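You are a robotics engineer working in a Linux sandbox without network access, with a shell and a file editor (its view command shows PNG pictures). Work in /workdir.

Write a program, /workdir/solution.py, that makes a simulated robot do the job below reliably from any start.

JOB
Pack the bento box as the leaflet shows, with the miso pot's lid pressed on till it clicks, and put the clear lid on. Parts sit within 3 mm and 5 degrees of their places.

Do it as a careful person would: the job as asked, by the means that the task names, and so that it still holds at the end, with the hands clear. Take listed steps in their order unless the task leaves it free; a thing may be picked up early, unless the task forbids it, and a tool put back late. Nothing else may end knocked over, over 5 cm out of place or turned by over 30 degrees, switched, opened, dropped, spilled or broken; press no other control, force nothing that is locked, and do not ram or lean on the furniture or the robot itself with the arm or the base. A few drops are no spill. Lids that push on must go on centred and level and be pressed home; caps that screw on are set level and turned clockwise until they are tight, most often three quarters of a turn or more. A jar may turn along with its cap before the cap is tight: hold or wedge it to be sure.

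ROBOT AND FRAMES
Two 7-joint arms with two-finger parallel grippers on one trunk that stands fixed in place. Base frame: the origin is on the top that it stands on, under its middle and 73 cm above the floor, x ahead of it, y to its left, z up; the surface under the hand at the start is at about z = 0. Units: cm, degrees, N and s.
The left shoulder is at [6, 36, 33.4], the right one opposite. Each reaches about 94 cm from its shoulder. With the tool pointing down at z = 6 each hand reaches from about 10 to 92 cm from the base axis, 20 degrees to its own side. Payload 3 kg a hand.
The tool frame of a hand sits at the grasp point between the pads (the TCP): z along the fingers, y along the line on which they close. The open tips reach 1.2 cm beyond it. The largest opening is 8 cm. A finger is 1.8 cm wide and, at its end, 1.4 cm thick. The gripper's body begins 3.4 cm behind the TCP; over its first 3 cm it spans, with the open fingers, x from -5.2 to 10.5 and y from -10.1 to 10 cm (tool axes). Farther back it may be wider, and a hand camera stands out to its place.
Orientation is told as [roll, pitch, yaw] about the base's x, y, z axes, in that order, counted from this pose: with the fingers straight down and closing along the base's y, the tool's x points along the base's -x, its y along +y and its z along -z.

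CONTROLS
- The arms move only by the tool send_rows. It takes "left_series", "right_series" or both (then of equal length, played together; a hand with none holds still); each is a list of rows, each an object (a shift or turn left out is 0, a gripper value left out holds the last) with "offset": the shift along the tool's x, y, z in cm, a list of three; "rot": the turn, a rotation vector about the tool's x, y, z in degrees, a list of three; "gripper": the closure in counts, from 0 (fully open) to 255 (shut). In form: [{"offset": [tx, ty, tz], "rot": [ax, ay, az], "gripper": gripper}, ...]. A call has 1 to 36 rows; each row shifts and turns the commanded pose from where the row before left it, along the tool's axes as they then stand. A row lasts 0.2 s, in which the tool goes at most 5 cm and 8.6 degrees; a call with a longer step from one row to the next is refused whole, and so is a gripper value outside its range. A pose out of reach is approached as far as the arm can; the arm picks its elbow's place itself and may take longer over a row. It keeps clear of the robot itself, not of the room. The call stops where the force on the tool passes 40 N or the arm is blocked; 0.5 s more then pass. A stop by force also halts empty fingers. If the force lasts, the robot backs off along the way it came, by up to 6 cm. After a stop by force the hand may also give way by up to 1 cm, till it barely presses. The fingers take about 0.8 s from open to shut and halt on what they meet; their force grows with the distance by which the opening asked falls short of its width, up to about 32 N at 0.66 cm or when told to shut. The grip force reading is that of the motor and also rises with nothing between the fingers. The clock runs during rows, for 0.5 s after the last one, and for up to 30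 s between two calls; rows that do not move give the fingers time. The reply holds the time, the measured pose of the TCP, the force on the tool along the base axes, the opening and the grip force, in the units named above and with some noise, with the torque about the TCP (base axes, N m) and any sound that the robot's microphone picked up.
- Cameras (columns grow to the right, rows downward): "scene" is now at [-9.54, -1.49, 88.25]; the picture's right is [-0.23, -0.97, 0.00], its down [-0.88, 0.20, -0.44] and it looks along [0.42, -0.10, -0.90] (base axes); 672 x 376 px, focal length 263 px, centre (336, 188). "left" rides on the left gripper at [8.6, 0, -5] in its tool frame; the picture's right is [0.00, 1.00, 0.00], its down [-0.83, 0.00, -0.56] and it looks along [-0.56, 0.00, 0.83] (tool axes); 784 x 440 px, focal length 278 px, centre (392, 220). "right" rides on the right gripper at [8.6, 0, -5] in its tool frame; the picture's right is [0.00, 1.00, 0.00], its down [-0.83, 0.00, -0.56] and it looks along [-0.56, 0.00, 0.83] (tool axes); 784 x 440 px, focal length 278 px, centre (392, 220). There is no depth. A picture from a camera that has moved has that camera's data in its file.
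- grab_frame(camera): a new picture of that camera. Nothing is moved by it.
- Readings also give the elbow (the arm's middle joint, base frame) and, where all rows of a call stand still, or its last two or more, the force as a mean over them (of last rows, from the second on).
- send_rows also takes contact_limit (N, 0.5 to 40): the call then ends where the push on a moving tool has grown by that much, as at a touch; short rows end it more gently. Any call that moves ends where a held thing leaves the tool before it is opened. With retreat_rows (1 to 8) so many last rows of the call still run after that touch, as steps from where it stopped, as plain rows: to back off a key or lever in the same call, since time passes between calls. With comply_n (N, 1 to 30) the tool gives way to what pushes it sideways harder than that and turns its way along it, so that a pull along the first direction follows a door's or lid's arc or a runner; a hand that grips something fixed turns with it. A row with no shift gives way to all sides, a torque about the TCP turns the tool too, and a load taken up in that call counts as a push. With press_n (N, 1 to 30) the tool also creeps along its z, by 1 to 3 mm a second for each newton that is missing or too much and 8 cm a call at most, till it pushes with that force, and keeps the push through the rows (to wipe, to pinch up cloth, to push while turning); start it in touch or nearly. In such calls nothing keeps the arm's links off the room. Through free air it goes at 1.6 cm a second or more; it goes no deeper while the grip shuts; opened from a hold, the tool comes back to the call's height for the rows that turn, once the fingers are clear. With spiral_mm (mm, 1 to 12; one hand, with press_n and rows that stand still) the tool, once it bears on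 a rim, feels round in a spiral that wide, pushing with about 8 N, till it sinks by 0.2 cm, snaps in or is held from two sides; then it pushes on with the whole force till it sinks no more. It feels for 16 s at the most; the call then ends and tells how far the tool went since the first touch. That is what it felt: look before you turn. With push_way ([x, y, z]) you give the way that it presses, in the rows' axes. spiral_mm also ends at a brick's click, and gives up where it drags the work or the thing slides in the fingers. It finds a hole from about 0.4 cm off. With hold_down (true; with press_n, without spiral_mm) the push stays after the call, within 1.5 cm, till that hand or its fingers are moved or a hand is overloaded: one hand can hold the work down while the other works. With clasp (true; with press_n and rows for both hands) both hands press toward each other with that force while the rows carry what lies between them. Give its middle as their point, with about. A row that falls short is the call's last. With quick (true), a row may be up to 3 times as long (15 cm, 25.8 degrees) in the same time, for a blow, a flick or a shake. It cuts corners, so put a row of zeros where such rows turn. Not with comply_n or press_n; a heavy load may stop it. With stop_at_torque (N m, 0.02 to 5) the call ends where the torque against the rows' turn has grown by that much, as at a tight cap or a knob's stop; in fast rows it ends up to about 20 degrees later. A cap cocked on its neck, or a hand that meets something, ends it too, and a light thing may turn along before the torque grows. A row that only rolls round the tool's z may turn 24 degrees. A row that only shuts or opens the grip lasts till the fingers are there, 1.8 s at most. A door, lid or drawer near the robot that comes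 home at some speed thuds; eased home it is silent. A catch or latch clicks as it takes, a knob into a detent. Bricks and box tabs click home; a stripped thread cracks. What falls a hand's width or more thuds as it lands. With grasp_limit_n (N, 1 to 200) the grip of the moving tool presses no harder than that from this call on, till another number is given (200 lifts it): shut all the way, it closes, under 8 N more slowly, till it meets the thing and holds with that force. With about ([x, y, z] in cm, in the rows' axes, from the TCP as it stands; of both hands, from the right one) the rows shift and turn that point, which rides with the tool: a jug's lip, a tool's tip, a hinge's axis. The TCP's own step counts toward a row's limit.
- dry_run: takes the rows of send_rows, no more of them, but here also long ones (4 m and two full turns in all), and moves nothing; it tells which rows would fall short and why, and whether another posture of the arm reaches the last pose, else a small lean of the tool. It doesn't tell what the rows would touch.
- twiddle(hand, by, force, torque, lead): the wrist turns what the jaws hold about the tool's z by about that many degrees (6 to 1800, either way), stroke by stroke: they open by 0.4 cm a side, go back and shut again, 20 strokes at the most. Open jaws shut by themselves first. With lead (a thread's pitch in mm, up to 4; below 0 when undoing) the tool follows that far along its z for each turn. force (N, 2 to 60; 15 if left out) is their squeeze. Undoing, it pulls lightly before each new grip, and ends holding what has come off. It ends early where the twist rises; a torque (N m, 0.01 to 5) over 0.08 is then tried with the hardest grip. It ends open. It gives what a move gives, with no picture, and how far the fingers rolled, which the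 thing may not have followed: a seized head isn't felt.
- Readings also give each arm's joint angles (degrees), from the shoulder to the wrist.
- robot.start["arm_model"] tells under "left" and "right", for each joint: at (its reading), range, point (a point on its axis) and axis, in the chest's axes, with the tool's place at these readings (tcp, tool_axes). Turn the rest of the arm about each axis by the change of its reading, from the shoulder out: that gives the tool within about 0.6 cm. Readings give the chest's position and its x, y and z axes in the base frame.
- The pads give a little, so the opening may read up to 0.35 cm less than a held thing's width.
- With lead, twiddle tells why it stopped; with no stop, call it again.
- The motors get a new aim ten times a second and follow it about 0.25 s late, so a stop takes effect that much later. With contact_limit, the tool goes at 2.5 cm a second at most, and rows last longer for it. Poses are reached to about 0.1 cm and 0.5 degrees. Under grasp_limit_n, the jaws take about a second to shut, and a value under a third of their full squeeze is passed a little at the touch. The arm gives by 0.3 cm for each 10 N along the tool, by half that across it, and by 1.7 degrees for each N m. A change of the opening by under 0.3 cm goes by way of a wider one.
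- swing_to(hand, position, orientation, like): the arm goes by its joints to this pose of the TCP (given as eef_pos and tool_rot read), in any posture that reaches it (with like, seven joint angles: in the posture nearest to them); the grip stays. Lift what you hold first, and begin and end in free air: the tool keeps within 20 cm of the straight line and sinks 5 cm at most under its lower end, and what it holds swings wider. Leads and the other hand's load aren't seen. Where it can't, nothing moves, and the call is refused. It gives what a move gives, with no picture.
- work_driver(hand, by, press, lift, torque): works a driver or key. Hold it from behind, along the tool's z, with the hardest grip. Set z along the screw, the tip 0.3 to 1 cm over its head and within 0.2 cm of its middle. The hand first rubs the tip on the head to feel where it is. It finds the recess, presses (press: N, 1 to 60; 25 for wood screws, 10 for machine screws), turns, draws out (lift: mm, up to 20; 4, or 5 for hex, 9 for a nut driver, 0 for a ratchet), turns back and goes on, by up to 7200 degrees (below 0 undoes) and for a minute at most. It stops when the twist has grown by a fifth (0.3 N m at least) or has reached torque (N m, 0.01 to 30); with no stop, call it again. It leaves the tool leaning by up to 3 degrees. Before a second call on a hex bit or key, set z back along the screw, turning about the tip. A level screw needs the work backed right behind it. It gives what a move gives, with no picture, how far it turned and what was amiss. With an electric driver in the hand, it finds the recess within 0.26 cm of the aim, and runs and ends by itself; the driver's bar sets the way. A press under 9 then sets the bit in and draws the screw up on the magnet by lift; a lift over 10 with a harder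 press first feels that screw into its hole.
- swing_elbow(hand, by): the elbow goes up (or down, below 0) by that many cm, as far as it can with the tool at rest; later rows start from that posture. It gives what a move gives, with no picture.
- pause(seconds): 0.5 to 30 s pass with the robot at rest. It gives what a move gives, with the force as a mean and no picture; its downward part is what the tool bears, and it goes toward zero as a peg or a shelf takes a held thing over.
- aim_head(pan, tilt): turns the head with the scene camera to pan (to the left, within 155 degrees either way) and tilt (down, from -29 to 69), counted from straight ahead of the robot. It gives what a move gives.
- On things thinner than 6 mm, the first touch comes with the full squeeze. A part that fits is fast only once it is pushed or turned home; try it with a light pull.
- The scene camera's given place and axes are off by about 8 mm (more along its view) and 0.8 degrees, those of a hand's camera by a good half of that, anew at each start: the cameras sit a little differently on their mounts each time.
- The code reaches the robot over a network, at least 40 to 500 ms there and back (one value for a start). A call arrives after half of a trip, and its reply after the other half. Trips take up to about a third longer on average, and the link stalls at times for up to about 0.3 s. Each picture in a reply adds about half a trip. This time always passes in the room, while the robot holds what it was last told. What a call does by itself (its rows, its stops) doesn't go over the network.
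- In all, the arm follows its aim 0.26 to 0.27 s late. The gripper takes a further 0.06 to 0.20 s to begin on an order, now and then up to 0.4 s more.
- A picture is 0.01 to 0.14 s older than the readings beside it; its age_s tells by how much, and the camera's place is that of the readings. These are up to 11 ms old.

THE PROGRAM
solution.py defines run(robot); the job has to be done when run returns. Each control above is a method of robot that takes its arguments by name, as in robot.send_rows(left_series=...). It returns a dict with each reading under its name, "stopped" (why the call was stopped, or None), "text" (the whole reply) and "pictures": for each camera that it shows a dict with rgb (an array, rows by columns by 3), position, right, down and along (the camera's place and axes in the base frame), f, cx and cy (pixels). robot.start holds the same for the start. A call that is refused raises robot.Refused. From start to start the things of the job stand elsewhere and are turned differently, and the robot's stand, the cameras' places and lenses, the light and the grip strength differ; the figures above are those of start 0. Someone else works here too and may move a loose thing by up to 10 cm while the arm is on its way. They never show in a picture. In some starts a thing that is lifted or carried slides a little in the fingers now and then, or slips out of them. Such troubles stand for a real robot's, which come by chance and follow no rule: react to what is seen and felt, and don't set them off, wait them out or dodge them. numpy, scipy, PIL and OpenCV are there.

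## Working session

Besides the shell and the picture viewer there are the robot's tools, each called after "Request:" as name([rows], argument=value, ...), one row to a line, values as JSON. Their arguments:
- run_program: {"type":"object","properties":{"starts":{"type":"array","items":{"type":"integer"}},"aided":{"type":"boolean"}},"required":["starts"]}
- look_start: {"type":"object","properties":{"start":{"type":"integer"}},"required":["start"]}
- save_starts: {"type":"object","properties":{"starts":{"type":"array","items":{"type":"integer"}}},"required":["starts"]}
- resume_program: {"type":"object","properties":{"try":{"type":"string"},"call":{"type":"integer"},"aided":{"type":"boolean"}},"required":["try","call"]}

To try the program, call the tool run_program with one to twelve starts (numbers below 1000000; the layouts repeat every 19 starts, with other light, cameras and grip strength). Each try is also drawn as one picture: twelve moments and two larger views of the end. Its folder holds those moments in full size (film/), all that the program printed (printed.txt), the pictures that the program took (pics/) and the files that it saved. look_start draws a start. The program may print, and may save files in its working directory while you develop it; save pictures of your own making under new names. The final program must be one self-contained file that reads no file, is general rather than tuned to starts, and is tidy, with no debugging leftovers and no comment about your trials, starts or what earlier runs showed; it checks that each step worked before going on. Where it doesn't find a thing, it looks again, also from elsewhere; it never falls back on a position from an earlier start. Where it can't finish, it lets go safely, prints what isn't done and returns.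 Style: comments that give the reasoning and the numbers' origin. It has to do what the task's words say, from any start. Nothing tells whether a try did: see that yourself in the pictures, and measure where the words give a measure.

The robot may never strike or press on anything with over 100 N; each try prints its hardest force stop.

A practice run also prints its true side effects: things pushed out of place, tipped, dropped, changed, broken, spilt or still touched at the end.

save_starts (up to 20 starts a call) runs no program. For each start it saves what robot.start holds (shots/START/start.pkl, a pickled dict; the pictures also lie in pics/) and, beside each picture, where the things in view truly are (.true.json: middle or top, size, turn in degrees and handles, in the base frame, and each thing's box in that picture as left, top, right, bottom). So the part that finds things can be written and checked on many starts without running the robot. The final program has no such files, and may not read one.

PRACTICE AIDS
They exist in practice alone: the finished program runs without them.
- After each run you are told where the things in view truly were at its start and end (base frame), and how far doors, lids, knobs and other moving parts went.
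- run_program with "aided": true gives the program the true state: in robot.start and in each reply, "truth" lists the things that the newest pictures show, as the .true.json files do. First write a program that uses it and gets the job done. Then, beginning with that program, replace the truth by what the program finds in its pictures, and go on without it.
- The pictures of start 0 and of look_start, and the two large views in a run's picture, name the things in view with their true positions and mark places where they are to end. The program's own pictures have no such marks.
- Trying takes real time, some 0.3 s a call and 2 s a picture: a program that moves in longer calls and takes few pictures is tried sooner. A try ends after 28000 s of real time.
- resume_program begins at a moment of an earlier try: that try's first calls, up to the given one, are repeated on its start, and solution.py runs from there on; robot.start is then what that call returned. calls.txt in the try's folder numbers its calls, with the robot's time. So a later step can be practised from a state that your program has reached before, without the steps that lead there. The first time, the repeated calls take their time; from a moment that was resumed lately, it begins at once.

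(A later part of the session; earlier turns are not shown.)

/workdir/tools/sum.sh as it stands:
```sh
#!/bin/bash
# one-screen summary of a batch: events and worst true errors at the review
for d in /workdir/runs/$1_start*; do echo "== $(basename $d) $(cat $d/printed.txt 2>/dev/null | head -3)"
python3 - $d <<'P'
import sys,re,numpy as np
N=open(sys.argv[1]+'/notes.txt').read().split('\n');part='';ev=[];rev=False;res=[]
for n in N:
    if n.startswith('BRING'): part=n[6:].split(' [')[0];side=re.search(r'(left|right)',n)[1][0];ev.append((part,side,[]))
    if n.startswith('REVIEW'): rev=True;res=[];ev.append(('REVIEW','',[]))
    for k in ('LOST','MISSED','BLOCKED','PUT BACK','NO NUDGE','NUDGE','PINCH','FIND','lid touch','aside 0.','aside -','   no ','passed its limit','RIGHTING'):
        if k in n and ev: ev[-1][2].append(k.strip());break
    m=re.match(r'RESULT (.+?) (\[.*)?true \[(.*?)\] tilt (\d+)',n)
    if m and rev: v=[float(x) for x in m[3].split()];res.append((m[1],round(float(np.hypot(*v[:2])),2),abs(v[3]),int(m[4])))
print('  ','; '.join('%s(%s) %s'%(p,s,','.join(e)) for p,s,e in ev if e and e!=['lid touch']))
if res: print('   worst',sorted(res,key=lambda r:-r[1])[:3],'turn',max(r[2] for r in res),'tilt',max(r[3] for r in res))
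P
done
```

Request:
run_program(starts=[100,20,21,22,23,25,26,27,28,29,30,31], aided=true)

```text
start 100: the program ran to its end; ended at 946 s after 645 calls; force stops 0; side effects: none; picture: runs/040_start100/film.png
truly, at the start (base frame, cm): bento box middle [26.1, -3.8, 2.4], turned -98.0 degrees; long divider middle [51.3, -34.8, 2.9], turned -81.0 degrees; short divider middle [47.7, -35.4, 2.9], turned -81.0 degrees; rice roll middle [33.4, 32.9, 2.3], turned -83.0 degrees; rice roll middle [34.1, 26.5, 2.3], turned -83.0 degrees; rice roll middle [34.9, 20.0, 2.3], turned -83.0 degrees; omelette slice middle [26.0, 25.5, 2.0], turned -83.0 degrees; omelette slice middle [26.8, 19.0, 2.0], turned -83.0 degrees; sushi roll middle [18.7, 24.6, 2.1], turned -83.0 degrees; sushi roll middle [19.5, 18.1, 2.1], turned -83.0 degrees; cherry tomato middle [17.9, 31.3, 2.1], turned -83.0 degrees; meatball middle [25.2, 32.1, 2.2], turned -83.0 degrees; green side cup middle [43.9, 8.4, 1.0], turned -115.0 degrees; orange side cup middle [41.9, -1.2, 1.0], turned -98.0 degrees; miso pot middle [43.3, -7.1, 1.3], turned -82.0 degrees; bento lid middle [26.5, -35.1, 1.7], turned -78.0 degrees
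truly, at the end (base frame, cm): bento box middle [26.0, -4.1, 2.4], turned -97.0 degrees; long divider middle [26.0, -4.1, 2.4], turned -97.0 degrees; short divider middle [26.0, -4.1, 2.4], turned -7.0 degrees; rice roll middle [30.8, -2.2, 2.0], turned -97.0 degrees; rice roll middle [31.2, 1.4, 2.0], turned -97.0 degrees; rice roll middle [31.6, 5.0, 2.0], turned -96.0 degrees; omelette slice middle [22.0, 0.2, 1.7], turned -97.0 degrees; omelette slice middle [22.5, 4.7, 1.7], turned -97.0 degrees; sushi roll middle [21.0, -9.5, 1.8], turned -96.0 degrees; sushi roll middle [21.3, -5.9, 1.8], turned -96.0 degrees; cherry tomato middle [30.1, -7.8, 2.2], turned -150.0 degrees; meatball middle [29.4, -13.1, 2.3], turned -134.0 degrees; green side cup middle [30.1, -7.7, 1.5], turned -61.0 degrees; orange side cup middle [29.4, -13.2, 1.5], turned -89.0 degrees; miso pot middle [20.5, -13.2, 1.8], turned -18.0 degrees; bento lid middle [26.0, -4.1, 5.5], turned -97.0 degrees
solution.py:1968: UserWarning: Gimbal lock detected. Setting third angle to zero since it is not possible to uniquely determine all angles.
  self.fetch(thing)

start 20: the program ran to its end; ended at 1031 s after 592 calls; force stops 0; side effects: none; picture: runs/040_start20/film.png
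truly, at the start (base frame, cm): bento box middle [28.5, -3.8, 2.4], turned -86.0 degrees; long divider middle [48.8, -35.5, 2.9], turned -87.0 degrees; short divider middle [45.2, -35.7, 2.9], turned -87.0 degrees; rice roll middle [33.4, 29.7, 2.3], turned -88.0 degrees; rice roll middle [33.7, 23.2, 2.3], turned -88.0 degrees; rice roll middle [33.9, 16.7, 2.3], turned -88.0 degrees; omelette slice middle [25.5, 22.9, 2.0], turned -88.0 degrees; omelette slice middle [25.7, 16.4, 2.0], turned -88.0 degrees; sushi roll middle [18.2, 22.6, 2.1], turned -88.0 degrees; sushi roll middle [18.4, 16.1, 2.1], turned -88.0 degrees; cherry tomato middle [17.9, 29.3, 2.1], turned -88.0 degrees; meatball middle [25.2, 29.6, 2.2], turned -88.0 degrees; green side cup middle [46.0, 10.1, 1.0], turned -107.0 degrees; orange side cup middle [47.3, 0.0, 1.0], turned -81.0 degrees; miso pot middle [46.9, -9.5, 1.3], turned -103.0 degrees; bento lid middle [27.6, -35.9, 1.7], turned -97.0 degrees
truly, at the end (base frame, cm): bento box middle [28.3, -4.3, 2.4], turned -85.0 degrees; long divider middle [28.3, -4.3, 2.4], turned -85.0 degrees; short divider middle [28.3, -4.3, 2.4], turned -175.0 degrees; rice roll middle [32.7, -1.6, 2.0], turned -85.0 degrees; rice roll middle [32.3, 2.0, 2.0], turned -84.0 degrees; rice roll middle [32.1, 5.7, 2.0], turned -86.0 degrees; omelette slice middle [23.7, -1.0, 1.7], turned -86.0 degrees; omelette slice middle [23.2, 3.6, 1.7], turned -85.0 degrees; sushi roll middle [24.4, -10.7, 1.8], turned -85.0 degrees; sushi roll middle [24.1, -7.1, 1.8], turned -84.0 degrees; cherry tomato middle [33.0, -7.3, 2.2], turned -143.0 degrees; meatball middle [33.6, -12.8, 2.3], turned -93.0 degrees; green side cup middle [33.0, -7.2, 1.5], turned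 -143.0 degrees; orange side cup middle [33.5, -12.8, 1.5], turned -13.0 degrees; miso pot middle [24.7, -14.3, 1.8], turned -159.0 degrees; bento lid middle [28.3, -4.3, 5.5], turned -85.0 degrees
solution.py:1968: UserWarning: Gimbal lock detected. Setting third angle to zero since it is not possible to uniquely determine all angles.
  self.fetch(thing)

start 21: the program ran to its end; ended at 619 s after 593 calls; force stops 0; side effects: none; picture: runs/040_start21/film.png
truly, at the start (base frame, cm): bento box middle [31.4, -4.9, 2.4], turned -87.0 degrees; long divider middle [46.1, -37.3, 2.9], turned -102.0 degrees; short divider middle [42.6, -36.6, 2.9], turned -102.0 degrees; rice roll middle [31.3, 28.4, 2.3], turned -88.0 degrees; rice roll middle [31.5, 21.9, 2.3], turned -88.0 degrees; rice roll middle [31.7, 15.4, 2.3], turned -88.0 degrees; omelette slice middle [23.3, 21.7, 2.0], turned -88.0 degrees; omelette slice middle [23.5, 15.2, 2.0], turned -88.0 degrees; sushi roll middle [16.0, 21.4, 2.1], turned -88.0 degrees; sushi roll middle [16.2, 14.9, 2.1], turned -88.0 degrees; cherry tomato middle [15.8, 28.1, 2.1], turned -88.0 degrees; meatball middle [23.1, 28.4, 2.2], turned -88.0 degrees; green side cup middle [48.5, 7.6, 1.0], turned -66.0 degrees; orange side cup middle [49.9, -2.5, 1.0], turned -88.0 degrees; miso pot middle [45.9, -8.7, 1.3], turned -104.0 degrees; bento lid middle [27.7, -34.2, 1.7], turned -90.0 degrees
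truly, at the end (base frame, cm): bento box middle [31.7, -4.6, 2.4], turned -87.0 degrees; long divider middle [31.6, -4.6, 2.4], turned -87.0 degrees; short divider middle [31.7, -4.5, 2.4], turned -178.0 degrees; rice roll middle [36.1, -2.1, 2.0], turned -88.0 degrees; rice roll middle [35.9, 1.6, 2.0], turned -87.0 degrees; rice roll middle [35.7, 5.3, 2.0], turned -87.0 degrees; omelette slice middle [27.1, -1.1, 1.7], turned -88.0 degrees; omelette slice middle [26.9, 3.6, 1.7], turned -88.0 degrees; sushi roll middle [16.0, 21.4, 2.1], turned -88.0 degrees; sushi roll middle [16.2, 14.9, 2.1], turned -88.0 degrees; cherry tomato middle [15.8, 28.1, 2.1], turned -88.0 degrees; meatball middle [36.5, -12.9, 2.3], turned -115.0 degrees; green side cup middle [36.3, -7.8, 1.5], turned -3.0 degrees; orange side cup middle [36.5, -13.0, 1.5], turned -11.0 degrees; miso pot middle [45.9, -8.7, 1.3], turned -104.0 degrees; bento lid middle [27.7, -34.2, 1.7], turned -90.0 degrees
solution.py:1968: UserWarning: Gimbal lock detected. Setting third angle to zero since it is not possible to uniquely determine all angles.
  self.fetch(thing)
Stopped: the cherry tomato could not be packed. Not done: cherry tomato, sushi roll, sushi roll, miso pot, pot lid, bento lid.

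start 22: the program ran to its end; ended at 1329 s after 880 calls; force stops 0; side effects: none; picture: runs/040_start22/film.png
truly, at the start (base frame, cm): bento box middle [30.7, -3.3, 2.4], turned -86.0 degrees; long divider middle [47.6, -39.0, 2.9], turned -93.0 degrees; short divider middle [44.0, -38.9, 2.9], turned -93.0 degrees; rice roll middle [40.5, 29.1, 2.3], turned -103.0 degrees; rice roll middle [39.0, 22.7, 2.3], turned -103.0 degrees; rice roll middle [37.6, 16.4, 2.3], turned -103.0 degrees; omelette slice middle [31.0, 24.6, 2.0], turned -103.0 degrees; omelette slice middle [29.6, 18.3, 2.0], turned -103.0 degrees; sushi roll middle [23.9, 26.2, 2.1], turned -103.0 degrees; sushi roll middle [22.5, 19.9, 2.1], turned -103.0 degrees; cherry tomato middle [25.5, 32.8, 2.1], turned -103.0 degrees; meatball middle [32.6, 31.1, 2.2], turned -103.0 degrees; green side cup middle [45.7, 7.0, 1.0], turned -93.0 degrees; orange side cup middle [45.1, -0.6, 1.0], turned -87.0 degrees; miso pot middle [47.7, -8.2, 1.3], turned -91.0 degrees; bento lid middle [26.8, -31.9, 1.7], turned -90.0 degrees
truly, at the end (base frame, cm): bento box middle [30.6, -3.9, 2.4], turned -85.0 degrees; long divider middle [30.6, -3.8, 2.4], turned -85.0 degrees; short divider middle [30.6, -3.8, 2.4], turned -175.0 degrees; rice roll middle [34.9, -1.2, 2.0], turned -86.0 degrees; rice roll middle [34.5, 2.4, 2.0], turned -85.0 degrees; rice roll middle [34.3, 6.1, 2.0], turned -85.0 degrees; omelette slice middle [25.8, -0.5, 1.7], turned -85.0 degrees; omelette slice middle [25.5, 4.1, 1.7], turned -85.0 degrees; sushi roll middle [26.6, -10.2, 1.8], turned -85.0 degrees; sushi roll middle [26.4, -6.6, 1.8], turned -85.0 degrees; cherry tomato middle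 [35.2, -6.7, 2.2], turned -143.0 degrees; meatball middle [35.7, -12.3, 2.2], turned -33.0 degrees; green side cup middle [35.3, -6.8, 1.5], turned -29.0 degrees; orange side cup middle [35.8, -12.0, 1.5], turned -12.0 degrees; miso pot middle [27.0, -13.8, 1.8], turned -10.0 degrees; bento lid middle [30.6, -3.9, 5.5], turned -85.0 degrees

start 23: the program ran to its end; ended at 907 s after 634 calls; force stops 0; side effects: none; picture: runs/040_start23/film.png
truly, at the start (base frame, cm): bento box middle [31.0, -4.3, 2.4], turned -93.0 degrees; long divider middle [50.0, -36.4, 2.9], turned -85.0 degrees; short divider middle [46.4, -36.7, 2.9], turned -85.0 degrees; rice roll middle [40.7, 28.6, 2.3], turned -115.0 degrees; rice roll middle [37.9, 22.7, 2.3], turned -115.0 degrees; rice roll middle [35.2, 16.8, 2.3], turned -115.0 degrees; omelette slice middle [30.5, 26.1, 2.0], turned -115.0 degrees; omelette slice middle [27.8, 20.3, 2.0], turned -115.0 degrees; sushi roll middle [23.9, 29.2, 2.1], turned -115.0 degrees; sushi roll middle [21.1, 23.3, 2.1], turned -115.0 degrees; cherry tomato middle [26.7, 35.3, 2.1], turned -115.0 degrees; meatball middle [33.3, 32.2, 2.2], turned -115.0 degrees; green side cup middle [47.4, 5.9, 1.0], turned -79.0 degrees; orange side cup middle [48.4, -1.1, 1.0], turned -88.0 degrees; miso pot middle [44.6, -7.3, 1.3], turned -86.0 degrees; bento lid middle [29.3, -34.6, 1.7], turned -85.0 degrees
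truly, at the end (base frame, cm): bento box middle [30.3, -4.7, 2.4], turned -93.0 degrees; long divider middle [30.3, -4.6, 2.4], turned -93.0 degrees; short divider middle [30.3, -4.7, 2.4], turned -3.0 degrees; rice roll middle [34.9, -2.5, 2.0], turned -93.0 degrees; rice roll middle [35.1, 1.2, 2.0], turned -92.0 degrees; rice roll middle [35.3, 4.7, 2.0], turned -93.0 degrees; omelette slice middle [26.0, -0.7, 1.7], turned -93.0 degrees; omelette slice middle [26.3, 3.9, 1.7], turned -93.0 degrees; sushi roll middle [25.5, -10.4, 1.8], turned -93.0 degrees; sushi roll middle [25.7, -6.8, 1.8], turned -93.0 degrees; cherry tomato middle [34.5, -8.2, 2.2], turned -74.0 degrees; meatball middle [34.3, -13.8, 2.3], turned -88.0 degrees; green side cup middle [34.6, -8.2, 1.5], turned -38.0 degrees; orange side cup middle [34.2, -13.7, 1.5], turned -32.0 degrees; bento lid middle [30.3, -4.7, 5.5], turned -93.0 degrees; pot lid middle [25.4, -14.1, 3.1], turned -10.0 degrees
solution.py:1968: UserWarning: Gimbal lock detected. Setting third angle to zero since it is not possible to uniquely determine all angles.
  self.fetch(thing)

start 25: the program ran to its end; ended at 1035 s after 691 calls; force stops 0; side effects: none; picture: runs/040_start25/film.png
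truly, at the start (base frame, cm): bento box middle [30.4, -2.0, 2.4], turned -86.0 degrees; long divider middle [54.0, -33.3, 2.9], turned -121.0 degrees; short divider middle [50.9, -31.5, 2.9], turned -121.0 degrees; rice roll middle [38.4, 34.1, 2.3], turned -76.0 degrees; rice roll middle [40.0, 27.8, 2.3], turned -76.0 degrees; rice roll middle [41.6, 21.5, 2.3], turned -76.0 degrees; omelette slice middle [32.1, 25.8, 2.0], turned -76.0 degrees; omelette slice middle [33.7, 19.5, 2.0], turned -76.0 degrees; sushi roll middle [25.0, 24.0, 2.1], turned -76.0 degrees; sushi roll middle [26.6, 17.7, 2.1], turned -76.0 degrees; cherry tomato middle [23.3, 30.4, 2.1], turned -76.0 degrees; meatball middle [30.4, 32.3, 2.2], turned -76.0 degrees; green side cup middle [45.3, 8.2, 1.0], turned -96.0 degrees; orange side cup middle [46.7, -2.8, 1.0], turned -92.0 degrees; miso pot middle [46.9, -8.8, 1.3], turned -77.0 degrees; bento lid middle [27.1, -31.8, 1.7], turned -111.0 degrees
truly, at the end (base frame, cm): bento box middle [29.8, -2.4, 2.4], turned -86.0 degrees; long divider middle [29.8, -2.5, 2.4], turned -86.0 degrees; short divider middle [29.8, -2.5, 2.4], turned -176.0 degrees; rice roll middle [34.0, 0.2, 2.0], turned -86.0 degrees; rice roll middle [33.8, 3.8, 2.0], turned 95.0 degrees; rice roll middle [33.6, 7.6, 2.0], turned -85.0 degrees; omelette slice middle [25.1, 0.9, 1.7], turned -85.0 degrees; omelette slice middle [24.8, 5.5, 1.7], turned -86.0 degrees; sushi roll middle [25.8, -8.7, 1.8], turned -85.0 degrees; sushi roll middle [25.5, -5.2, 1.8], turned -85.0 degrees; cherry tomato middle [34.5, -5.5, 2.2], turned -116.0 degrees; meatball middle [35.0, -10.9, 2.2], turned -40.0 degrees; green side cup middle [34.5, -5.4, 1.5], turned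 -32.0 degrees; orange side cup middle [35.1, -10.8, 1.5], turned 15.0 degrees; miso pot middle [25.9, -12.4, 1.8], turned 18.0 degrees; bento lid middle [29.8, -2.5, 5.5], turned -85.0 degrees
solution.py:1968: UserWarning: Gimbal lock detected. Setting third angle to zero since it is not possible to uniquely determine all angles.
  self.fetch(thing)

start 26: the program ran to its end; ended at 916 s after 642 calls; force stops 0; side effects: none; picture: runs/040_start26/film.png
truly, at the start (base frame, cm): bento box middle [29.1, -3.8, 2.4], turned -94.0 degrees; long divider middle [42.9, -36.2, 2.9], turned -60.0 degrees; short divider middle [39.8, -38.0, 2.9], turned -60.0 degrees; rice roll middle [43.1, 32.8, 2.3], turned -76.0 degrees; rice roll middle [44.6, 26.5, 2.3], turned -76.0 degrees; rice roll middle [46.2, 20.2, 2.3], turned -76.0 degrees; omelette slice middle [36.7, 24.6, 2.0], turned -76.0 degrees; omelette slice middle [38.2, 18.3, 2.0], turned -76.0 degrees; sushi roll middle [29.6, 22.9, 2.1], turned -76.0 degrees; sushi roll middle [31.1, 16.6, 2.1], turned -76.0 degrees; cherry tomato middle [28.0, 29.4, 2.1], turned -76.0 degrees; meatball middle [35.1, 31.1, 2.2], turned -76.0 degrees; green side cup middle [44.1, 6.0, 1.0], turned -101.0 degrees; orange side cup middle [50.1, -7.4, 1.0], turned -90.0 degrees; miso pot middle [42.4, -7.2, 1.3], turned -103.0 degrees; bento lid middle [23.1, -33.0, 1.7], turned -90.0 degrees
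truly, at the end (base frame, cm): bento box middle [28.4, -4.2, 2.4], turned -94.0 degrees; long divider middle [28.4, -4.2, 2.4], turned -94.0 degrees; short divider middle [28.4, -4.2, 2.4], turned -4.0 degrees; rice roll middle [33.1, -2.2, 2.0], turned -95.0 degrees; rice roll middle [33.3, 1.3, 2.0], turned -94.0 degrees; rice roll middle [33.6, 5.1, 2.0], turned -94.0 degrees; omelette slice middle [24.3, -0.1, 1.7], turned -95.0 degrees; omelette slice middle [24.6, 4.4, 1.7], turned -94.0 degrees; sushi roll middle [23.4, -9.9, 1.8], turned -93.0 degrees; sushi roll middle [23.7, -6.2, 1.8], turned -93.0 degrees; cherry tomato middle [32.7, -7.6, 2.2], turned -80.0 degrees; meatball middle [32.1, -13.3, 2.2], turned -86.0 degrees; green side cup middle [32.7, -7.7, 1.5], turned -135.0 degrees; orange side cup middle [32.3, -13.2, 1.5], turned -19.0 degrees; miso pot middle [23.2, -13.5, 1.8], turned -137.0 degrees; bento lid middle [28.4, -4.2, 5.5], turned -94.0 degrees

start 27: the program ran to its end; ended at 744 s after 497 calls; force stops 0; side effects: none; picture: runs/040_start27/film.png
truly, at the start (base frame, cm): bento box middle [27.6, -3.3, 2.4], turned -88.0 degrees; long divider middle [50.1, -37.2, 2.9], turned -87.0 degrees; short divider middle [46.5, -37.4, 2.9], turned -87.0 degrees; rice roll middle [38.2, 29.8, 2.3], turned -99.0 degrees; rice roll middle [37.2, 23.4, 2.3], turned -99.0 degrees; rice roll middle [36.2, 17.0, 2.3], turned -99.0 degrees; omelette slice middle [29.1, 24.7, 2.0], turned -99.0 degrees; omelette slice middle [28.1, 18.3, 2.0], turned -99.0 degrees; sushi roll middle [21.9, 25.8, 2.1], turned -99.0 degrees; sushi roll middle [20.8, 19.4, 2.1], turned -99.0 degrees; cherry tomato middle [22.9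, 32.4, 2.1], turned -99.0 degrees; meatball middle [30.1, 31.3, 2.2], turned -99.0 degrees; green side cup middle [42.8, 7.2, 1.0], turned -77.0 degrees; orange side cup middle [42.9, -1.3, 1.0], turned -112.0 degrees; miso pot middle [48.7, -10.6, 1.3], turned -73.0 degrees; bento lid middle [30.0, -35.8, 1.7], turned -99.0 degrees
truly, at the end (base frame, cm): bento box middle [26.9, -3.6, 2.4], turned -87.0 degrees; long divider middle [27.0, -3.6, 2.4], turned -87.0 degrees; short divider middle [26.9, -3.6, 2.4], turned 3.0 degrees; rice roll middle [31.3, -1.1, 2.0], turned -87.0 degrees; rice roll middle [31.1, 2.7, 2.0], turned -88.0 degrees; rice roll middle [30.9, 6.3, 2.0], turned -87.0 degrees; omelette slice middle [22.4, -0.1, 1.7], turned -87.0 degrees; omelette slice middle [22.0, 4.5, 1.7], turned -88.0 degrees; sushi roll middle [22.7, -9.8, 1.8], turned -87.0 degrees; sushi roll middle [22.5, -6.2, 1.8], turned -87.0 degrees; cherry tomato middle [31.5, -6.7, 2.2], turned -171.0 degrees; meatball middle [31.9, -12.0, 2.3], turned -96.0 degrees; green side cup middle [31.5, -6.6, 1.5], turned -74.0 degrees; orange side cup middle [31.8, -12.1, 1.5], turned -112.0 degrees; miso pot middle [23.0, -13.6, 1.8], turned -144.0 degrees; bento lid middle [26.9, -3.6, 5.5], turned -87.0 degrees
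solution.py:1968: UserWarning: Gimbal lock detected. Setting third angle to zero since it is not possible to uniquely determine all angles.
  self.fetch(thing)

start 28: the program ran to its end; ended at 877 s after 512 calls; force stops 0; side effects: none; picture: runs/040_start28/film.png
truly, at the start (base frame, cm): bento box middle [29.4, -3.2, 2.4], turned -100.0 degrees; long divider middle [47.9, -37.8, 2.9], turned -64.0 degrees; short divider middle [44.7, -39.4, 2.9], turned -64.0 degrees; rice roll middle [41.3, 33.1, 2.3], turned -89.0 degrees; rice roll middle [41.4, 26.6, 2.3], turned -89.0 degrees; rice roll middle [41.5, 20.1, 2.3], turned -89.0 degrees; omelette slice middle [33.2, 26.5, 2.0], turned -89.0 degrees; omelette slice middle [33.3, 20.0, 2.0], turned -89.0 degrees; sushi roll middle [25.9, 26.4, 2.1], turned -89.0 degrees; sushi roll middle [26.0, 19.9, 2.1], turned -89.0 degrees; cherry tomato middle [25.8, 33.1, 2.1], turned -89.0 degrees; meatball middle [33.1, 33.2, 2.2], turned -89.0 degrees; green side cup middle [47.0, 7.6, 1.0], turned -98.0 degrees; orange side cup middle [49.1, -1.9, 1.0], turned -93.0 degrees; miso pot middle [47.6, -7.8, 1.3], turned -94.0 degrees; bento lid middle [24.2, -33.9, 1.7], turned -93.0 degrees
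truly, at the end (base frame, cm): bento box middle [28.3, -3.6, 2.4], turned -99.0 degrees; long divider middle [28.3, -3.5, 2.4], turned -99.0 degrees; short divider middle [28.3, -3.5, 2.4], turned -9.0 degrees; rice roll middle [33.2, -2.0, 2.0], turned -99.0 degrees; rice roll middle [33.9, 1.6, 2.0], turned -99.0 degrees; rice roll middle [34.5, 5.1, 2.0], turned -100.0 degrees; omelette slice middle [24.6, 0.8, 1.7], turned -100.0 degrees; omelette slice middle [25.4, 5.3, 1.7], turned -100.0 degrees; sushi roll middle [22.9, -8.9, 1.8], turned -99.0 degrees; sushi roll middle [23.5, -5.2, 1.8], turned -99.0 degrees; cherry tomato middle [32.2, -7.7, 2.2], turned -143.0 degrees; meatball middle [31.2, -12.9, 2.3], turned -83.0 degrees; green side cup middle [32.3, -7.6, 1.5], turned -62.0 degrees; orange side cup middle [31.4, -13.0, 1.5], turned -27.0 degrees; miso pot middle [22.2, -12.3, 1.8], turned -164.0 degrees; bento lid middle [28.4, -3.6, 5.5], turned -99.0 degrees

start 29: the program ran to its end; ended at 937 s after 586 calls; force stops 0; side effects: none; picture: runs/040_start29/film.png
truly, at the start (base frame, cm): bento box middle [29.0, 5.7, 2.4], turned -82.0 degrees; long divider middle [45.5, -22.6, 2.9], turned -84.0 degrees; short divider middle [42.0, -23.0, 2.9], turned -84.0 degrees; rice roll middle [35.6, 42.3, 2.3], turned -84.0 degrees; rice roll middle [36.2, 35.8, 2.3], turned -84.0 degrees; rice roll middle [36.9, 29.3, 2.3], turned -84.0 degrees; omelette slice middle [28.1, 34.9, 2.0], turned -84.0 degrees; omelette slice middle [28.8, 28.5, 2.0], turned -84.0 degrees; sushi roll middle [20.8, 34.2, 2.1], turned -84.0 degrees; sushi roll middle [21.5, 27.7, 2.1], turned -84.0 degrees; meatball middle [27.4, 41.6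, 2.2], turned -84.0 degrees; green side cup middle [46.4, 19.3, 1.0], turned -107.0 degrees; orange side cup middle [46.2, 10.1, 1.0], turned -85.0 degrees; miso pot middle [44.3, 2.8, 1.3], turned -92.0 degrees; bento lid middle [23.2, -26.7, 1.7], turned -96.0 degrees; pot lid middle [46.8, -3.1, 0.6], turned 120.0 degrees
truly, at the end (base frame, cm): bento box middle [28.8, 5.1, 2.4], turned -82.0 degrees; long divider middle [28.8, 5.2, 2.4], turned -82.0 degrees; short divider middle [28.8, 5.2, 2.4], turned -172.0 degrees; rice roll middle [33.0, 8.1, 2.0], turned -82.0 degrees; rice roll middle [32.4, 11.8, 2.0], turned -82.0 degrees; rice roll middle [31.9, 15.3, 2.0], turned -82.0 degrees; omelette slice middle [23.8, 8.3, 1.7], turned -82.0 degrees; omelette slice middle [23.2, 12.8, 1.7], turned -82.0 degrees; sushi roll middle [25.2, -1.4, 1.8], turned -83.0 degrees; sushi roll middle [24.7, 2.1, 1.8], turned -84.0 degrees; cherry tomato middle [33.7, 2.6, 2.2], turned -93.0 degrees; meatball middle [34.6, -2.9, 2.3], turned -31.0 degrees; green side cup middle [33.7, 2.6, 1.5], turned -140.0 degrees; orange side cup middle [34.5, -2.9, 1.5], turned -107.0 degrees; miso pot middle [25.8, -5.0, 1.8], turned -99.0 degrees; bento lid middle [28.9, 5.1, 5.5], turned -82.0 degrees
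solution.py:1968: UserWarning: Gimbal lock detected. Setting third angle to zero since it is not possible to uniquely determine all angles.
  self.fetch(thing)

start 30: the program ran to its end; ended at 1125 s after 687 calls; force stops 0; side effects: none; picture: runs/040_start30/film.png
truly, at the start (base frame, cm): bento box middle [27.2, -4.5, 2.4], turned -98.0 degrees; long divider middle [48.3, -36.3, 2.9], turned -97.0 degrees; short divider middle [44.8, -35.9, 2.9], turned -97.0 degrees; rice roll middle [35.8, 29.8, 2.3], turned -93.0 degrees; rice roll middle [35.4, 23.3, 2.3], turned -93.0 degrees; rice roll middle [35.1, 16.8, 2.3], turned -93.0 degrees; omelette slice middle [27.2, 23.7, 2.0], turned -93.0 degrees; omelette slice middle [26.9, 17.2, 2.0], turned -93.0 degrees; sushi roll middle [19.9, 24.1, 2.1], turned -93.0 degrees; sushi roll middle [19.6, 17.6, 2.1], turned -93.0 degrees; cherry tomato middle [20.3, 30.8, 2.1], turned -93.0 degrees; meatball middle [27.6, 30.4, 2.2], turned -93.0 degrees; green side cup middle [49.6, 5.3, 1.0], turned -102.0 degrees; orange side cup middle [42.9, -1.8, 1.0], turned -83.0 degrees; miso pot middle [44.7, -9.5, 1.3], turned -59.0 degrees; bento lid middle [27.2, -37.6, 1.7], turned -90.0 degrees
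truly, at the end (base frame, cm): bento box middle [26.8, -4.7, 2.4], turned -96.0 degrees; long divider middle [26.8, -4.8, 2.4], turned -96.0 degrees; short divider middle [26.8, -4.7, 2.4], turned -6.0 degrees; rice roll middle [31.7, -2.8, 2.0], turned -133.0 degrees; rice roll middle [32.0, 0.7, 2.0], turned -96.0 degrees; rice roll middle [32.5, 4.4, 2.0], turned -97.0 degrees; omelette slice middle [22.9, -0.4, 1.7], turned -96.0 degrees; omelette slice middle [23.3, 4.0, 1.7], turned -97.0 degrees; sushi roll middle [21.7, -10.2, 1.8], turned -97.0 degrees; sushi roll middle [22.2, -6.6, 1.8], turned -98.0 degrees; cherry tomato middle [30.9, -8.5, 2.2], turned -161.0 degrees; meatball middle [30.3, -13.7, 2.3], turned -100.0 degrees; green side cup middle [30.9, -8.4, 1.5], turned -48.0 degrees; orange side cup middle [30.2, -13.8, 1.5], turned -75.0 degrees; miso pot middle [21.3, -13.7, 1.8], turned -65.0 degrees; bento lid middle [26.8, -4.7, 5.5], turned -96.0 degrees
solution.py:1968: UserWarning: Gimbal lock detected. Setting third angle to zero since it is not possible to uniquely determine all angles.
  self.fetch(thing)

start 31: the program ran to its end; ended at 751 s after 508 calls; force stops 0; side effects: none; picture: runs/040_start31/film.png
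truly, at the start (base frame, cm): bento box middle [30.2, -5.0, 2.4], turned -86.0 degrees; long divider middle [50.0, -37.1, 2.9], turned -87.0 degrees; short divider middle [46.4, -37.3, 2.9], turned -87.0 degrees; rice roll middle [32.2, 27.5, 2.3], turned -94.0 degrees; rice roll middle [31.7, 21.0, 2.3], turned -94.0 degrees; rice roll middle [31.3, 14.5, 2.3], turned -94.0 degrees; omelette slice middle [23.6, 21.5, 2.0], turned -94.0 degrees; omelette slice middle [23.1, 15.0, 2.0], turned -94.0 degrees; sushi roll middle [16.3, 22.0, 2.1], turned -94.0 degrees; sushi roll middle [15.9, 15.5, 2.1], turned -94.0 degrees; cherry tomato middle [16.7, 28.7, 2.1], turned -94.0 degrees; meatball middle [24.0, 28.2, 2.2], turned -94.0 degrees; green side cup middle [41.8, 12.9, 1.0], turned -118.0 degrees; orange side cup middle [45.2, -0.6, 1.0], turned -76.0 degrees; miso pot middle [44.1, -9.8, 1.3], turned -66.0 degrees; bento lid middle [28.5, -36.5, 1.7], turned -73.0 degrees
truly, at the end (base frame, cm): bento box middle [29.7, -5.4, 2.4], turned -85.0 degrees; long divider middle [29.7, -5.3, 2.4], turned -85.0 degrees; short divider middle [29.7, -5.3, 2.4], turned -175.0 degrees; rice roll middle [33.9, -2.6, 2.0], turned -84.0 degrees; rice roll middle [33.6, 1.0, 2.0], turned -85.0 degrees; rice roll middle [33.3, 4.6, 2.0], turned -85.0 degrees; omelette slice middle [24.9, -2.1, 1.7], turned -85.0 degrees; omelette slice middle [24.5, 2.6, 1.7], turned -85.0 degrees; sushi roll middle [25.7, -11.8, 1.8], turned -84.0 degrees; sushi roll middle [25.4, -8.2, 1.8], turned -85.0 degrees; cherry tomato middle [34.4, -8.3, 2.2], turned -149.0 degrees; meatball middle [35.0, -13.7, 2.3], turned -100.0 degrees; green side cup middle [34.4, -8.3, 1.5], turned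 -113.0 degrees; orange side cup middle [34.9, -13.6, 1.5], turned -70.0 degrees; miso pot middle [26.0, -15.5, 1.8], turned -16.0 degrees; bento lid middle [29.7, -5.4, 5.5], turned -85.0 degrees
solution.py:1968: UserWarning: Gimbal lock detected. Setting third angle to zero since it is not possible to uniquely determine all angles.
  self.fetch(thing)
```

```bash
cd /workdir && tools/sum.sh 040; grep -nE "BRING|RIGHTING|FIND|LOST|LIES|examine|DRAG" runs/040_start21/notes.txt | cut -c1-210 | tail -50
```

```text
== 040_start100 solution.py:1968: UserWarning: Gimbal lock detected. Setting third angle to zero since it is not possible to uniquely determine all angles.
  self.fetch(thing)
   cherry tomato(r) RIGHTING; miso pot(l) LOST,FIND; miso pot(l) RIGHTING,MISSED,FIND; miso pot(r) RIGHTING,FIND; REVIEW() NUDGE; REVIEW() NUDGE
   worst [('cherry tomato', 0.18, 0.0, 0), ('green side cup', 0.18, 0.0, 0), ('meatball', 0.18, 0.0, 0)] turn 0.65 tilt 0
== 040_start20 solution.py:1968: UserWarning: Gimbal lock detected. Setting third angle to zero since it is not possible to uniquely determine all angles.
  self.fetch(thing)
   rice roll(r) NUDGE; omelette slice(r) LOST,FIND; meatball(r) PINCH,PINCH; cherry tomato(r) RIGHTING; pot lid(l) lid touch,NUDGE
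   worst [('omelette slice', 0.19, 0.46, 0), ('meatball', 0.17, 0.0, 10), ('sushi roll', 0.13, 0.62, 0)] turn 1.53 tilt 10
== 040_start21 solution.py:1968: UserWarning: Gimbal lock detected. Setting third angle to zero since it is not possible to uniquely determine all angles.
  self.fetch(thing)
Stopped: the cherry tomato could not be packed. Not done: cherry tomato, sushi roll, sushi roll, miso pot, pot lid, bento lid.
   cherry tomato(r) no,no,no,no,no,no,no,no,no,no,no,no,no,no,no,no,no,no,no,no,NO NUDGE,FIND; cherry tomato(r) no,no,no,no,no,no,no,no,no,no,no,no,no,no,no,no,no,no,no,no,NO NUDGE,FIND; cherry tomato(r) no,no,no,no,no,no,no,no,no,no,no,no,no,no,no,no,no,no,no,no,NO NUDGE,FIND; cherry tomato(r) no,no,no,no,no,no,no,no,no,no,no,no,no,no,no,no,no,no,no,no,NO NUDGE,FIND; cherry tomato(r) RIGHTING; cherry tomato(r) no,no,no,no,no,no,no,no,no,no,no,no,no,no,no,no,no,no,no,no,NO NUDGE,FIND; cherry tomato(r) no,no,no,no,no,no,no,no,no,no,no,no,no,no,no,no,no,no,no,no,NO NUDGE,FIND; cherry tomato(r) no,no,no,no,no,no,no,no,no,no,no,no,no,no,no,no,no,no,no,no,NO NUDGE,FIND; cherry tomato(r) no,no,no,no,no,no,no,no,no,no,no,no,no,no,no,no,no,no,no,no,NO NUDGE,FIND; cherry tomato(r) no,no,no,no,no,no,no,no,no,no,no,no,no,no,no,no,no,no,no,no,NO NUDGE,FIND; cherry tomato(r) no,no,no,no,no,no,no,no,no,no,no,no,no,no,no,no,no,no,no,no,NO NUDGE,FIND; cherry tomato(r) RIGHTING,MISSED,FIND
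== 040_start22 
   meatball(r) PINCH,PINCH,PINCH,PINCH; pot lid(r) lid touch,NUDGE; REVIEW() PINCH,PINCH,PINCH,PINCH,PINCH,PINCH,PINCH,NUDGE,PINCH,PINCH,PINCH,PINCH,PINCH; REVIEW() PINCH,PINCH,PINCH,PINCH; REVIEW() PINCH,PINCH,NUDGE
   worst [('orange side cup', 0.23, 0.0, 0), ('cherry tomato', 0.2, 0.0, 0), ('meatball', 0.17, 0.0, 26)] turn 0.5 tilt 26
== 040_start23 solution.py:1968: UserWarning: Gimbal lock detected. Setting third angle to zero since it is not possible to uniquely determine all angles.
  self.fetch(thing)
   short divider(r) LOST,FIND; meatball(r) LOST,FIND; meatball(r) NUDGE,PINCH; sushi roll(r) RIGHTING; sushi roll(r) LOST,FIND; sushi roll(r) NUDGE; sushi roll(r) RIGHTING
   worst [('meatball', 0.17, 0.0, 97), ('omelette slice', 0.16, 0.07, 0), ('orange side cup', 0.14, 0.0, 0)] turn 1.14 tilt 97
== 040_start25 solution.py:1968: UserWarning: Gimbal lock detected. Setting third angle to zero since it is not possible to uniquely determine all angles.
  self.fetch(thing)
   rice roll(r) RIGHTING; rice roll(r) RIGHTING; meatball(r) PINCH,PINCH,PINCH,PINCH,NUDGE,NUDGE; REVIEW() PINCH,PINCH,PINCH,PINCH,PINCH,PINCH,NUDGE
   worst [('green side cup', 0.15, 0.0, 0), ('omelette slice', 0.14, 0.5, 0), ('rice roll', 0.14, 0.71, 0)] turn 0.71 tilt 26
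== 040_start26 
   REVIEW() PINCH,PINCH,PINCH,PINCH,NUDGE,NO NUDGE,NUDGE,NUDGE; REVIEW() PINCH,PINCH,PINCH,PINCH,NUDGE
   worst [('cherry tomato', 0.24, 0.0, 0), ('rice roll', 0.15, 0.54, 0), ('rice roll', 0.14, 0.47, 0)] turn 0.54 tilt 26
== 040_start27 solution.py:1968: UserWarning: Gimbal lock detected. Setting third angle to zero since it is not possible to uniquely determine all angles.
  self.fetch(thing)
   orange side cup(r) NUDGE; sushi roll(r) RIGHTING; sushi roll(r) NUDGE
   worst [('rice roll', 0.2, 0.61, 0), ('meatball', 0.19, 0.0, 0), ('cherry tomato', 0.17, 0.0, 0)] turn 0.61 tilt 0
== 040_start28 
   sushi roll(r) NUDGE; REVIEW() NUDGE
   worst [('meatball', 0.22, 0.0, 10), ('cherry tomato', 0.2, 0.0, 0), ('orange side cup', 0.17, 0.0, 0)] turn 0.54 tilt 10
== 040_start29 solution.py:1968: UserWarning: Gimbal lock detected. Setting third angle to zero since it is not possible to uniquely determine all angles.
  self.fetch(thing)
   meatball(r) RIGHTING; meatball(r) NUDGE; cherry tomato(r) RIGHTING; sushi roll(r) RIGHTING; sushi roll(r) RIGHTING; sushi roll(r) RIGHTING; REVIEW() NUDGE,PINCH
   worst [('cherry tomato', 0.2, 0.0, 0), ('omelette slice', 0.15, 0.25, 0), ('bento lid', 0.1, 0.33, 0)] turn 2.67 tilt 10
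== 040_start30 solution.py:1968: UserWarning: Gimbal lock detected. Setting third angle to zero since it is not possible to uniquely determine all angles.
  self.fetch(thing)
   rice roll(r) NUDGE; rice roll(r) LOST,FIND; rice roll(r) LOST,FIND; rice roll(r) RIGHTING,FIND; omelette slice(r) LOST,FIND; meatball(r) NUDGE; cherry tomato(r) RIGHTING; sushi roll(r) NUDGE; sushi roll(r) PUT BACK; sushi roll(r) RIGHTING; sushi roll(r) NUDGE
   worst [('meatball', 0.17, 0.0, 0), ('orange side cup', 0.16, 0.0, 0), ('green side cup', 0.13, 0.0, 0)] turn 35.25 tilt 90
== 040_start31 solution.py:1968: UserWarning: Gimbal lock detected. Setting third angle to zero since it is not possible to uniquely determine all angles.
  self.fetch(thing)
   meatball(r) LOST,FIND; cherry tomato(r) no,no,no,RIGHTING
   worst [('orange side cup', 0.17, 0.0, 0), ('cherry tomato', 0.14, 0.0, 0), ('meatball', 0.14, 0.0, 0)] turn 0.84 tilt 0
31:BRING long divider [  46.12  -37.35    1.   -101.63] right [ 46.12 -37.35   4.3   78.37   0.     0.  ] 1.80 put [31.4  -4.91  3.8  92.44  0.    0.  ]
51:BRING short divider [  42.59  -36.61    1.   -101.62] right [ 42.59 -36.61   4.3   78.38   0.     0.  ] 1.80 put [31.33 -4.66  3.8   2.38  0.    0.  ]
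70:BRING rice roll [ 31.78  15.41   0.8  -87.58] right [31.78 15.41  4.1  92.42  0.    0.  ] 6.40 put [35.57  5.17  3.8  92.38  0.    0.  ]
84:BRING rice roll [ 31.56  21.94   0.8  -88.25] right [31.56 21.94  4.1  91.75  0.    0.  ] 6.40 put [35.8   1.55  3.8  92.23  0.    0.  ]
98:BRING rice roll [ 31.38  28.45   0.8  -88.47] right [31.38 28.45  4.1  91.53  0.    0.  ] 6.40 put [36.04 -2.06  3.8  92.16  0.    0.  ]
112:BRING omelette slice [ 23.63  15.14   0.8  -88.82] right [23.63 15.14  3.65 91.18  0.    0.  ] 6.20 put [26.98  3.56  3.35 92.16  0.    0.  ]
126:BRING omelette slice [ 23.33  21.72   0.8  -88.98] right [23.33 21.72  3.65 91.02  0.    0.  ] 6.20 put [27.12 -1.1   3.35 92.26  0.    0.  ]
140:BRING orange side cup [ 50.06  -2.52   0.   -90.  ] right [50.06 -2.52  2.75 15.    0.    0.  ] 6.15 put [ 36.49 -13.09   3.25  92.32   0.     0.  ]
154:BRING green side cup [ 48.54   7.62   0.   -90.  ] right [48.54  7.62  2.75 30.    0.    0.  ] 6.15 put [36.29 -7.74  3.25 92.25  0.    0.  ]
168:BRING meatball [ 23.22  28.42   0.8  -90.  ] right [ 23.22  28.42   3.56 120.     0.     0.  ] 4.50 put [ 36.5  -13.     3.66  92.47   0.     0.  ]
184:BRING cherry tomato [ 15.94  28.16   0.8  -90.  ] right fetch
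206:   DRAG cherry tomato [15.94 28.16  2.1 ] [-0.35  1.97] 0
208:   FIND cherry tomato
218:BRING cherry tomato [ 15.88  28.15   0.8  -90.  ] right fetch
240:   DRAG cherry tomato [15.88 28.15  2.1 ] [-0.35  1.97] 0
242:   FIND cherry tomato
252:BRING cherry tomato [ 15.84  28.17   0.8  -90.  ] right fetch
274:   DRAG cherry tomato [15.84 28.17  2.1 ] [-0.35  1.97] 0
276:   FIND cherry tomato
286:BRING cherry tomato [ 15.85  28.17   0.8  -90.  ] right fetch
308:   DRAG cherry tomato [15.85 28.17  2.1 ] [-0.35  1.97] 0
310:   FIND cherry tomato
320:BRING cherry tomato [ 15.84  28.15   0.8  -90.  ] right fetch
322:RIGHTING right [ 15.95  28.05   2.36 135.   -30.     0.  ] 4.50 put [ 43.51  23.86   1.57  92.45 -27.     0.  ] end tilt 3
328:BRING cherry tomato [ 15.84  28.15   0.8  -90.  ] right fetch
350:   DRAG cherry tomato [15.84 28.15  2.1 ] [-0.35  1.97] 0
352:   FIND cherry tomato
362:BRING cherry tomato [ 15.87  28.16   0.8  -90.  ] right fetch
384:   DRAG cherry tomato [15.87 28.16  2.1 ] [-0.35  1.97] 0
386:   FIND cherry tomato
396:BRING cherry tomato [ 15.86  28.17   0.8  -90.  ] right fetch
418:   DRAG cherry tomato [15.86 28.17  2.1 ] [-0.35  1.97] 0
420:   FIND cherry tomato
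430:BRING cherry tomato [ 15.85  28.15   0.8  -90.  ] right fetch
452:   DRAG cherry tomato [15.85 28.15  2.1 ] [-0.35  1.97] 0
454:   FIND cherry tomato
464:BRING cherry tomato [ 15.85  28.14   0.8  -90.  ] right fetch
486:   DRAG cherry tomato [15.85 28.14  2.1 ] [-0.35  1.97] 0
488:   FIND cherry tomato
498:BRING cherry tomato [ 15.87  28.16   0.8  -90.  ] right fetch
520:   DRAG cherry tomato [15.87 28.16  2.1 ] [-0.35  1.97] 0
522:   FIND cherry tomato
532:BRING cherry tomato [ 15.88  28.12   0.8  -90.  ] right fetch
534:RIGHTING right [ 15.98  28.02   2.36 135.   -30.     0.  ] 4.50 put [ 43.51  23.86   1.57  92.44 -27.     0.  ] end tilt 3
539:   FIND cherry tomato
```

```bash
cd /workdir && awk '/def plan\(/,/def sight\(/' /tmp/src_before_rec/30_job.py; sed -n 184,210p runs/040_start21/notes.txt | cut -c1-200;  sed -n 320,330p runs/040_start21/notes.txt | cut -c1-250; sed -n 532,545p runs/040_start21/notes.txt | cut -c1-250; grep dry_run runs/040_start21/trace.txt | sed -n '11,14p' | cut -c1-500
```

```text
    def plan(self, thing, goal):
        """A grip, where to bring it, and whether that is the goal or a stop on the way."""
        part = thing.part
        pitches = (0, 15, 25, 33, 40) if part is CLEAR_LID else (0,)
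        # The fingers don't fit into a cup, and a fall of over 2 mm rolls the lumpy meatball
        # over. So it is held as high as will do: 1.2 mm higher, it would work its way out.
        bite = 1.24 if part is MEATBALL and not thing.fallen else part.bite
        choice = self.choose([(grip, put) for arm in self.arms.values()
                              for grip in self.grips(arm, thing, pitches, bite)
                              for put in self.puts(grip, thing, goal)])
        if choice:
            return *choice, True
        # No upright hand gets both ends. It is fetched with a leaning one, and set
        # down, square to the box, at a spot that both hands reach upright.
        spots = sorted(self.free_spots(thing), key=lambda spot: apart(spot, thing.pose) + 3 * sum(
            max(0, 3 - arm.ease(np.r_[spot[:2], TRAVEL + 1, 90 * arm.sign, 0, 0])) * 10 for arm in self.arms.values()))
        obstacles, options = self.obstacles(thing), []
        for arm in self.arms.values():
            for grip in self.grips(arm, thing, (0, -10, -18, -25, -31, 15, 30, 40), part.bite):
                held = relative(grip.tool[:4], thing.pose)
                for spot in spots[:12:3]:
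                    put = tool_to_put(spot if part.period else np.append(spot[:3], thing.pose[3]), held, grip.tool)
                    put[3] = arm.yaw_for(put, put[3])
                    if clearance(put, grip.opening, obstacles) > 0.3:
                        options.append((grip, put))
                        break
        choice = self.choose(options)
        if not choice:
            raise Trouble(f'the {part.name} is out of reach')
        return *choice, False

    def sight(self, thing, grip):
BRING cherry tomato [ 15.94  28.16   0.8  -90.  ] right fetch
   [pic 51 call 242 t 358 free_spots]
   no right [ 16.03  28.07   2.37 135.   -25.     0.  ] [ 31.5   14.94   2.36  92.43 -12.5    0.  ] 9.73
   no right [ 16.05  28.1    2.37 150.   -25.     0.  ] [ 31.5   14.94   2.36  92.43 -12.5    0.  ] 9.69
   no right [ 16.03  28.07   2.37 135.   -25.     0.  ] [ 28.5   14.94   2.36  92.43 -12.5    0.  ] 9.73
   no right [ 16.07  28.09   2.36 150.   -30.     0.  ] [ 43.51  23.86   1.57  92.43 -27.     0.  ] 10.34
   no right [ 16.05  28.1    2.37 150.   -25.     0.  ] [ 28.5   14.94   2.36  92.43 -12.5    0.  ] 9.69
   no right [ 16.05  28.06   2.36 135.   -30.     0.  ] [ 43.51  23.86   1.57  92.43 -27.     0.  ] 10.39
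   no right [ 16.07  28.09   2.36 150.   -30.     0.  ] [ 42.01  28.36   1.57  92.43 -27.     0.  ] 10.34
   no right [ 16.07  28.09   2.36 150.   -30.     0.  ] [ 31.5   14.92   2.35  92.43 -15.     0.  ] 10.34
   no right [ 16.07  28.09   2.36 150.   -30.     0.  ] [ 43.51  28.36   1.57  92.43 -27.     0.  ] 10.34
   no right [ 16.05  28.06   2.36 135.   -30.     0.  ] [ 42.01  28.36   1.57  92.43 -27.     0.  ] 10.39
   no right [ 16.07  28.09   2.36 150.   -30.     0.  ] [ 40.51  31.36   1.57  92.43 -27.     0.  ] 10.34
   no right [ 16.07  28.09   2.36 150.   -30.     0.  ] [ 39.01  32.86   1.57  92.43 -27.     0.  ] 10.34
   no right [ 16.07  28.09   2.36 150.   -30.     0.  ] [ 42.01  31.36   1.57  92.43 -27.     0.  ] 10.34
   no right [ 16.05  28.06   2.36 135.   -30.     0.  ] [ 31.5   14.92   2.35  92.43 -15.     0.  ] 10.39
   no right [ 16.05  28.06   2.36 135.   -30.     0.  ] [ 43.51  28.36   1.57  92.43 -27.     0.  ] 10.39
   no right [ 16.05  28.06   2.36 135.   -30.     0.  ] [ 40.51  31.36   1.57  92.43 -27.     0.  ] 10.39
   no right [ 16.07  28.09   2.36 150.   -30.     0.  ] [ 43.51  31.36   1.57  92.43 -27.     0.  ] 10.34
   no right [ 16.07  28.09   2.36 150.   -30.     0.  ] [ 28.5   14.92   2.35  92.43 -15.     0.  ] 10.34
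   no right [ 16.05  28.06   2.36 135.   -30.     0.  ] [ 39.01  32.86   1.57  92.43 -27.     0.  ] 10.39
   no right [ 16.05  28.06   2.36 135.   -30.     0.  ] [ 42.01  31.36   1.57  92.43 -27.     0.  ] 10.39
   DRAG cherry tomato [15.94 28.16  2.1 ] [-0.35  1.97] 0
   NO NUDGE [20.18 25.14  8.68 92.3   0.1   0.1 ]
   FIND cherry tomato
   [pic 52 call 266 t 367 locate_box]
   box [ 0.04 -0.    0.    0.01] 0.92 err [ 0.01  0.02  0.   -0.56]
BRING cherry tomato [ 15.84  28.15   0.8  -90.  ] right fetch
   [pic 71 call 370 t 441 free_spots]
RIGHTING right [ 15.95  28.05   2.36 135.   -30.     0.  ] 4.50 put [ 43.51  23.86   1.57  92.45 -27.     0.  ] end tilt 3
   [pic 72 call 378 t 454 locate_box]
   box [ 0.01 -0.03  0.    0.  ] 1.00 err [-0.02  0.    0.   -0.55]
   [pic 73 call 380 t 456 inspect]
   see green side cup [ 36.29  -7.74   0.5  -27.53] 0.99 err [-0.01  0.06 -0.    0.  ]
   rim [ 0.03  0.02  0.   -0.1 ] 0.80
BRING cherry tomato [ 15.84  28.15   0.8  -90.  ] right fetch
   [pic 74 call 382 t 460 free_spots]
   no right [ 15.93  28.06   2.37 135.   -25.     0.  ] [ 31.5   14.94   2.36  92.45 -12.5    0.  ] 9.67
BRING cherry tomato [ 15.88  28.12   0.8  -90.  ] right fetch
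   [pic 104 call 576 t 589 free_spots]
RIGHTING right [ 15.98  28.02   2.36 135.   -30.     0.  ] 4.50 put [ 43.51  23.86   1.57  92.44 -27.     0.  ] end tilt 3
   [pic 105 call 579 t 596 sight]
   see cherry tomato [ 15.79  28.11   0.8  -90.  ] 0.41 err [-0.01  0.01  0.    0.  ]
   [pic 106 call 585 t 601 missed]
   MISSED [ 0.1  -0.09  2.65  0.1  -0.1  -0.1 ] 4.45
   FIND cherry tomato
   [pic 107 call 589 t 607 locate_box]
   box [ 0.02 -0.    0.    0.01] 0.97 err [-0.02  0.    0.   -0.55]
   [pic 108 call 591 t 612 find]
   found [ 15.85  28.17   0.8  -90.  ] 0.96968013 err [0.05 0.07 0.   0.  ]
243 dry_run right fetch/choose/can_follow right hand would fall short: row 6, 7, 8 (row 6: the arm would meet the robot's body; short by 0.5 cm and 0.0 degrees; another posture of the arm reaches the last pose)
244 dry_run right fetch/choose/can_follow right hand would fall short: row 8, 9 (row 8: the arm would meet the robot's body; short by 6.2 cm and 0.0 degrees; another posture of the arm reaches the last pose)
245 dry_run right fetch/choose/can_follow right hand would fall short: row 6, 7, 8 (row 6: the arm would meet the robot's body; short by 0.5 cm and 0.0 degrees; another posture of the arm reaches the last pose)
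246 dry_run right fetch/choose/can_follow right hand would fall short: row 8 (row 8: the arm would meet the robot's body; short by 0.9 cm and 0.0 degrees; another posture of the arm reaches the last pose)
```

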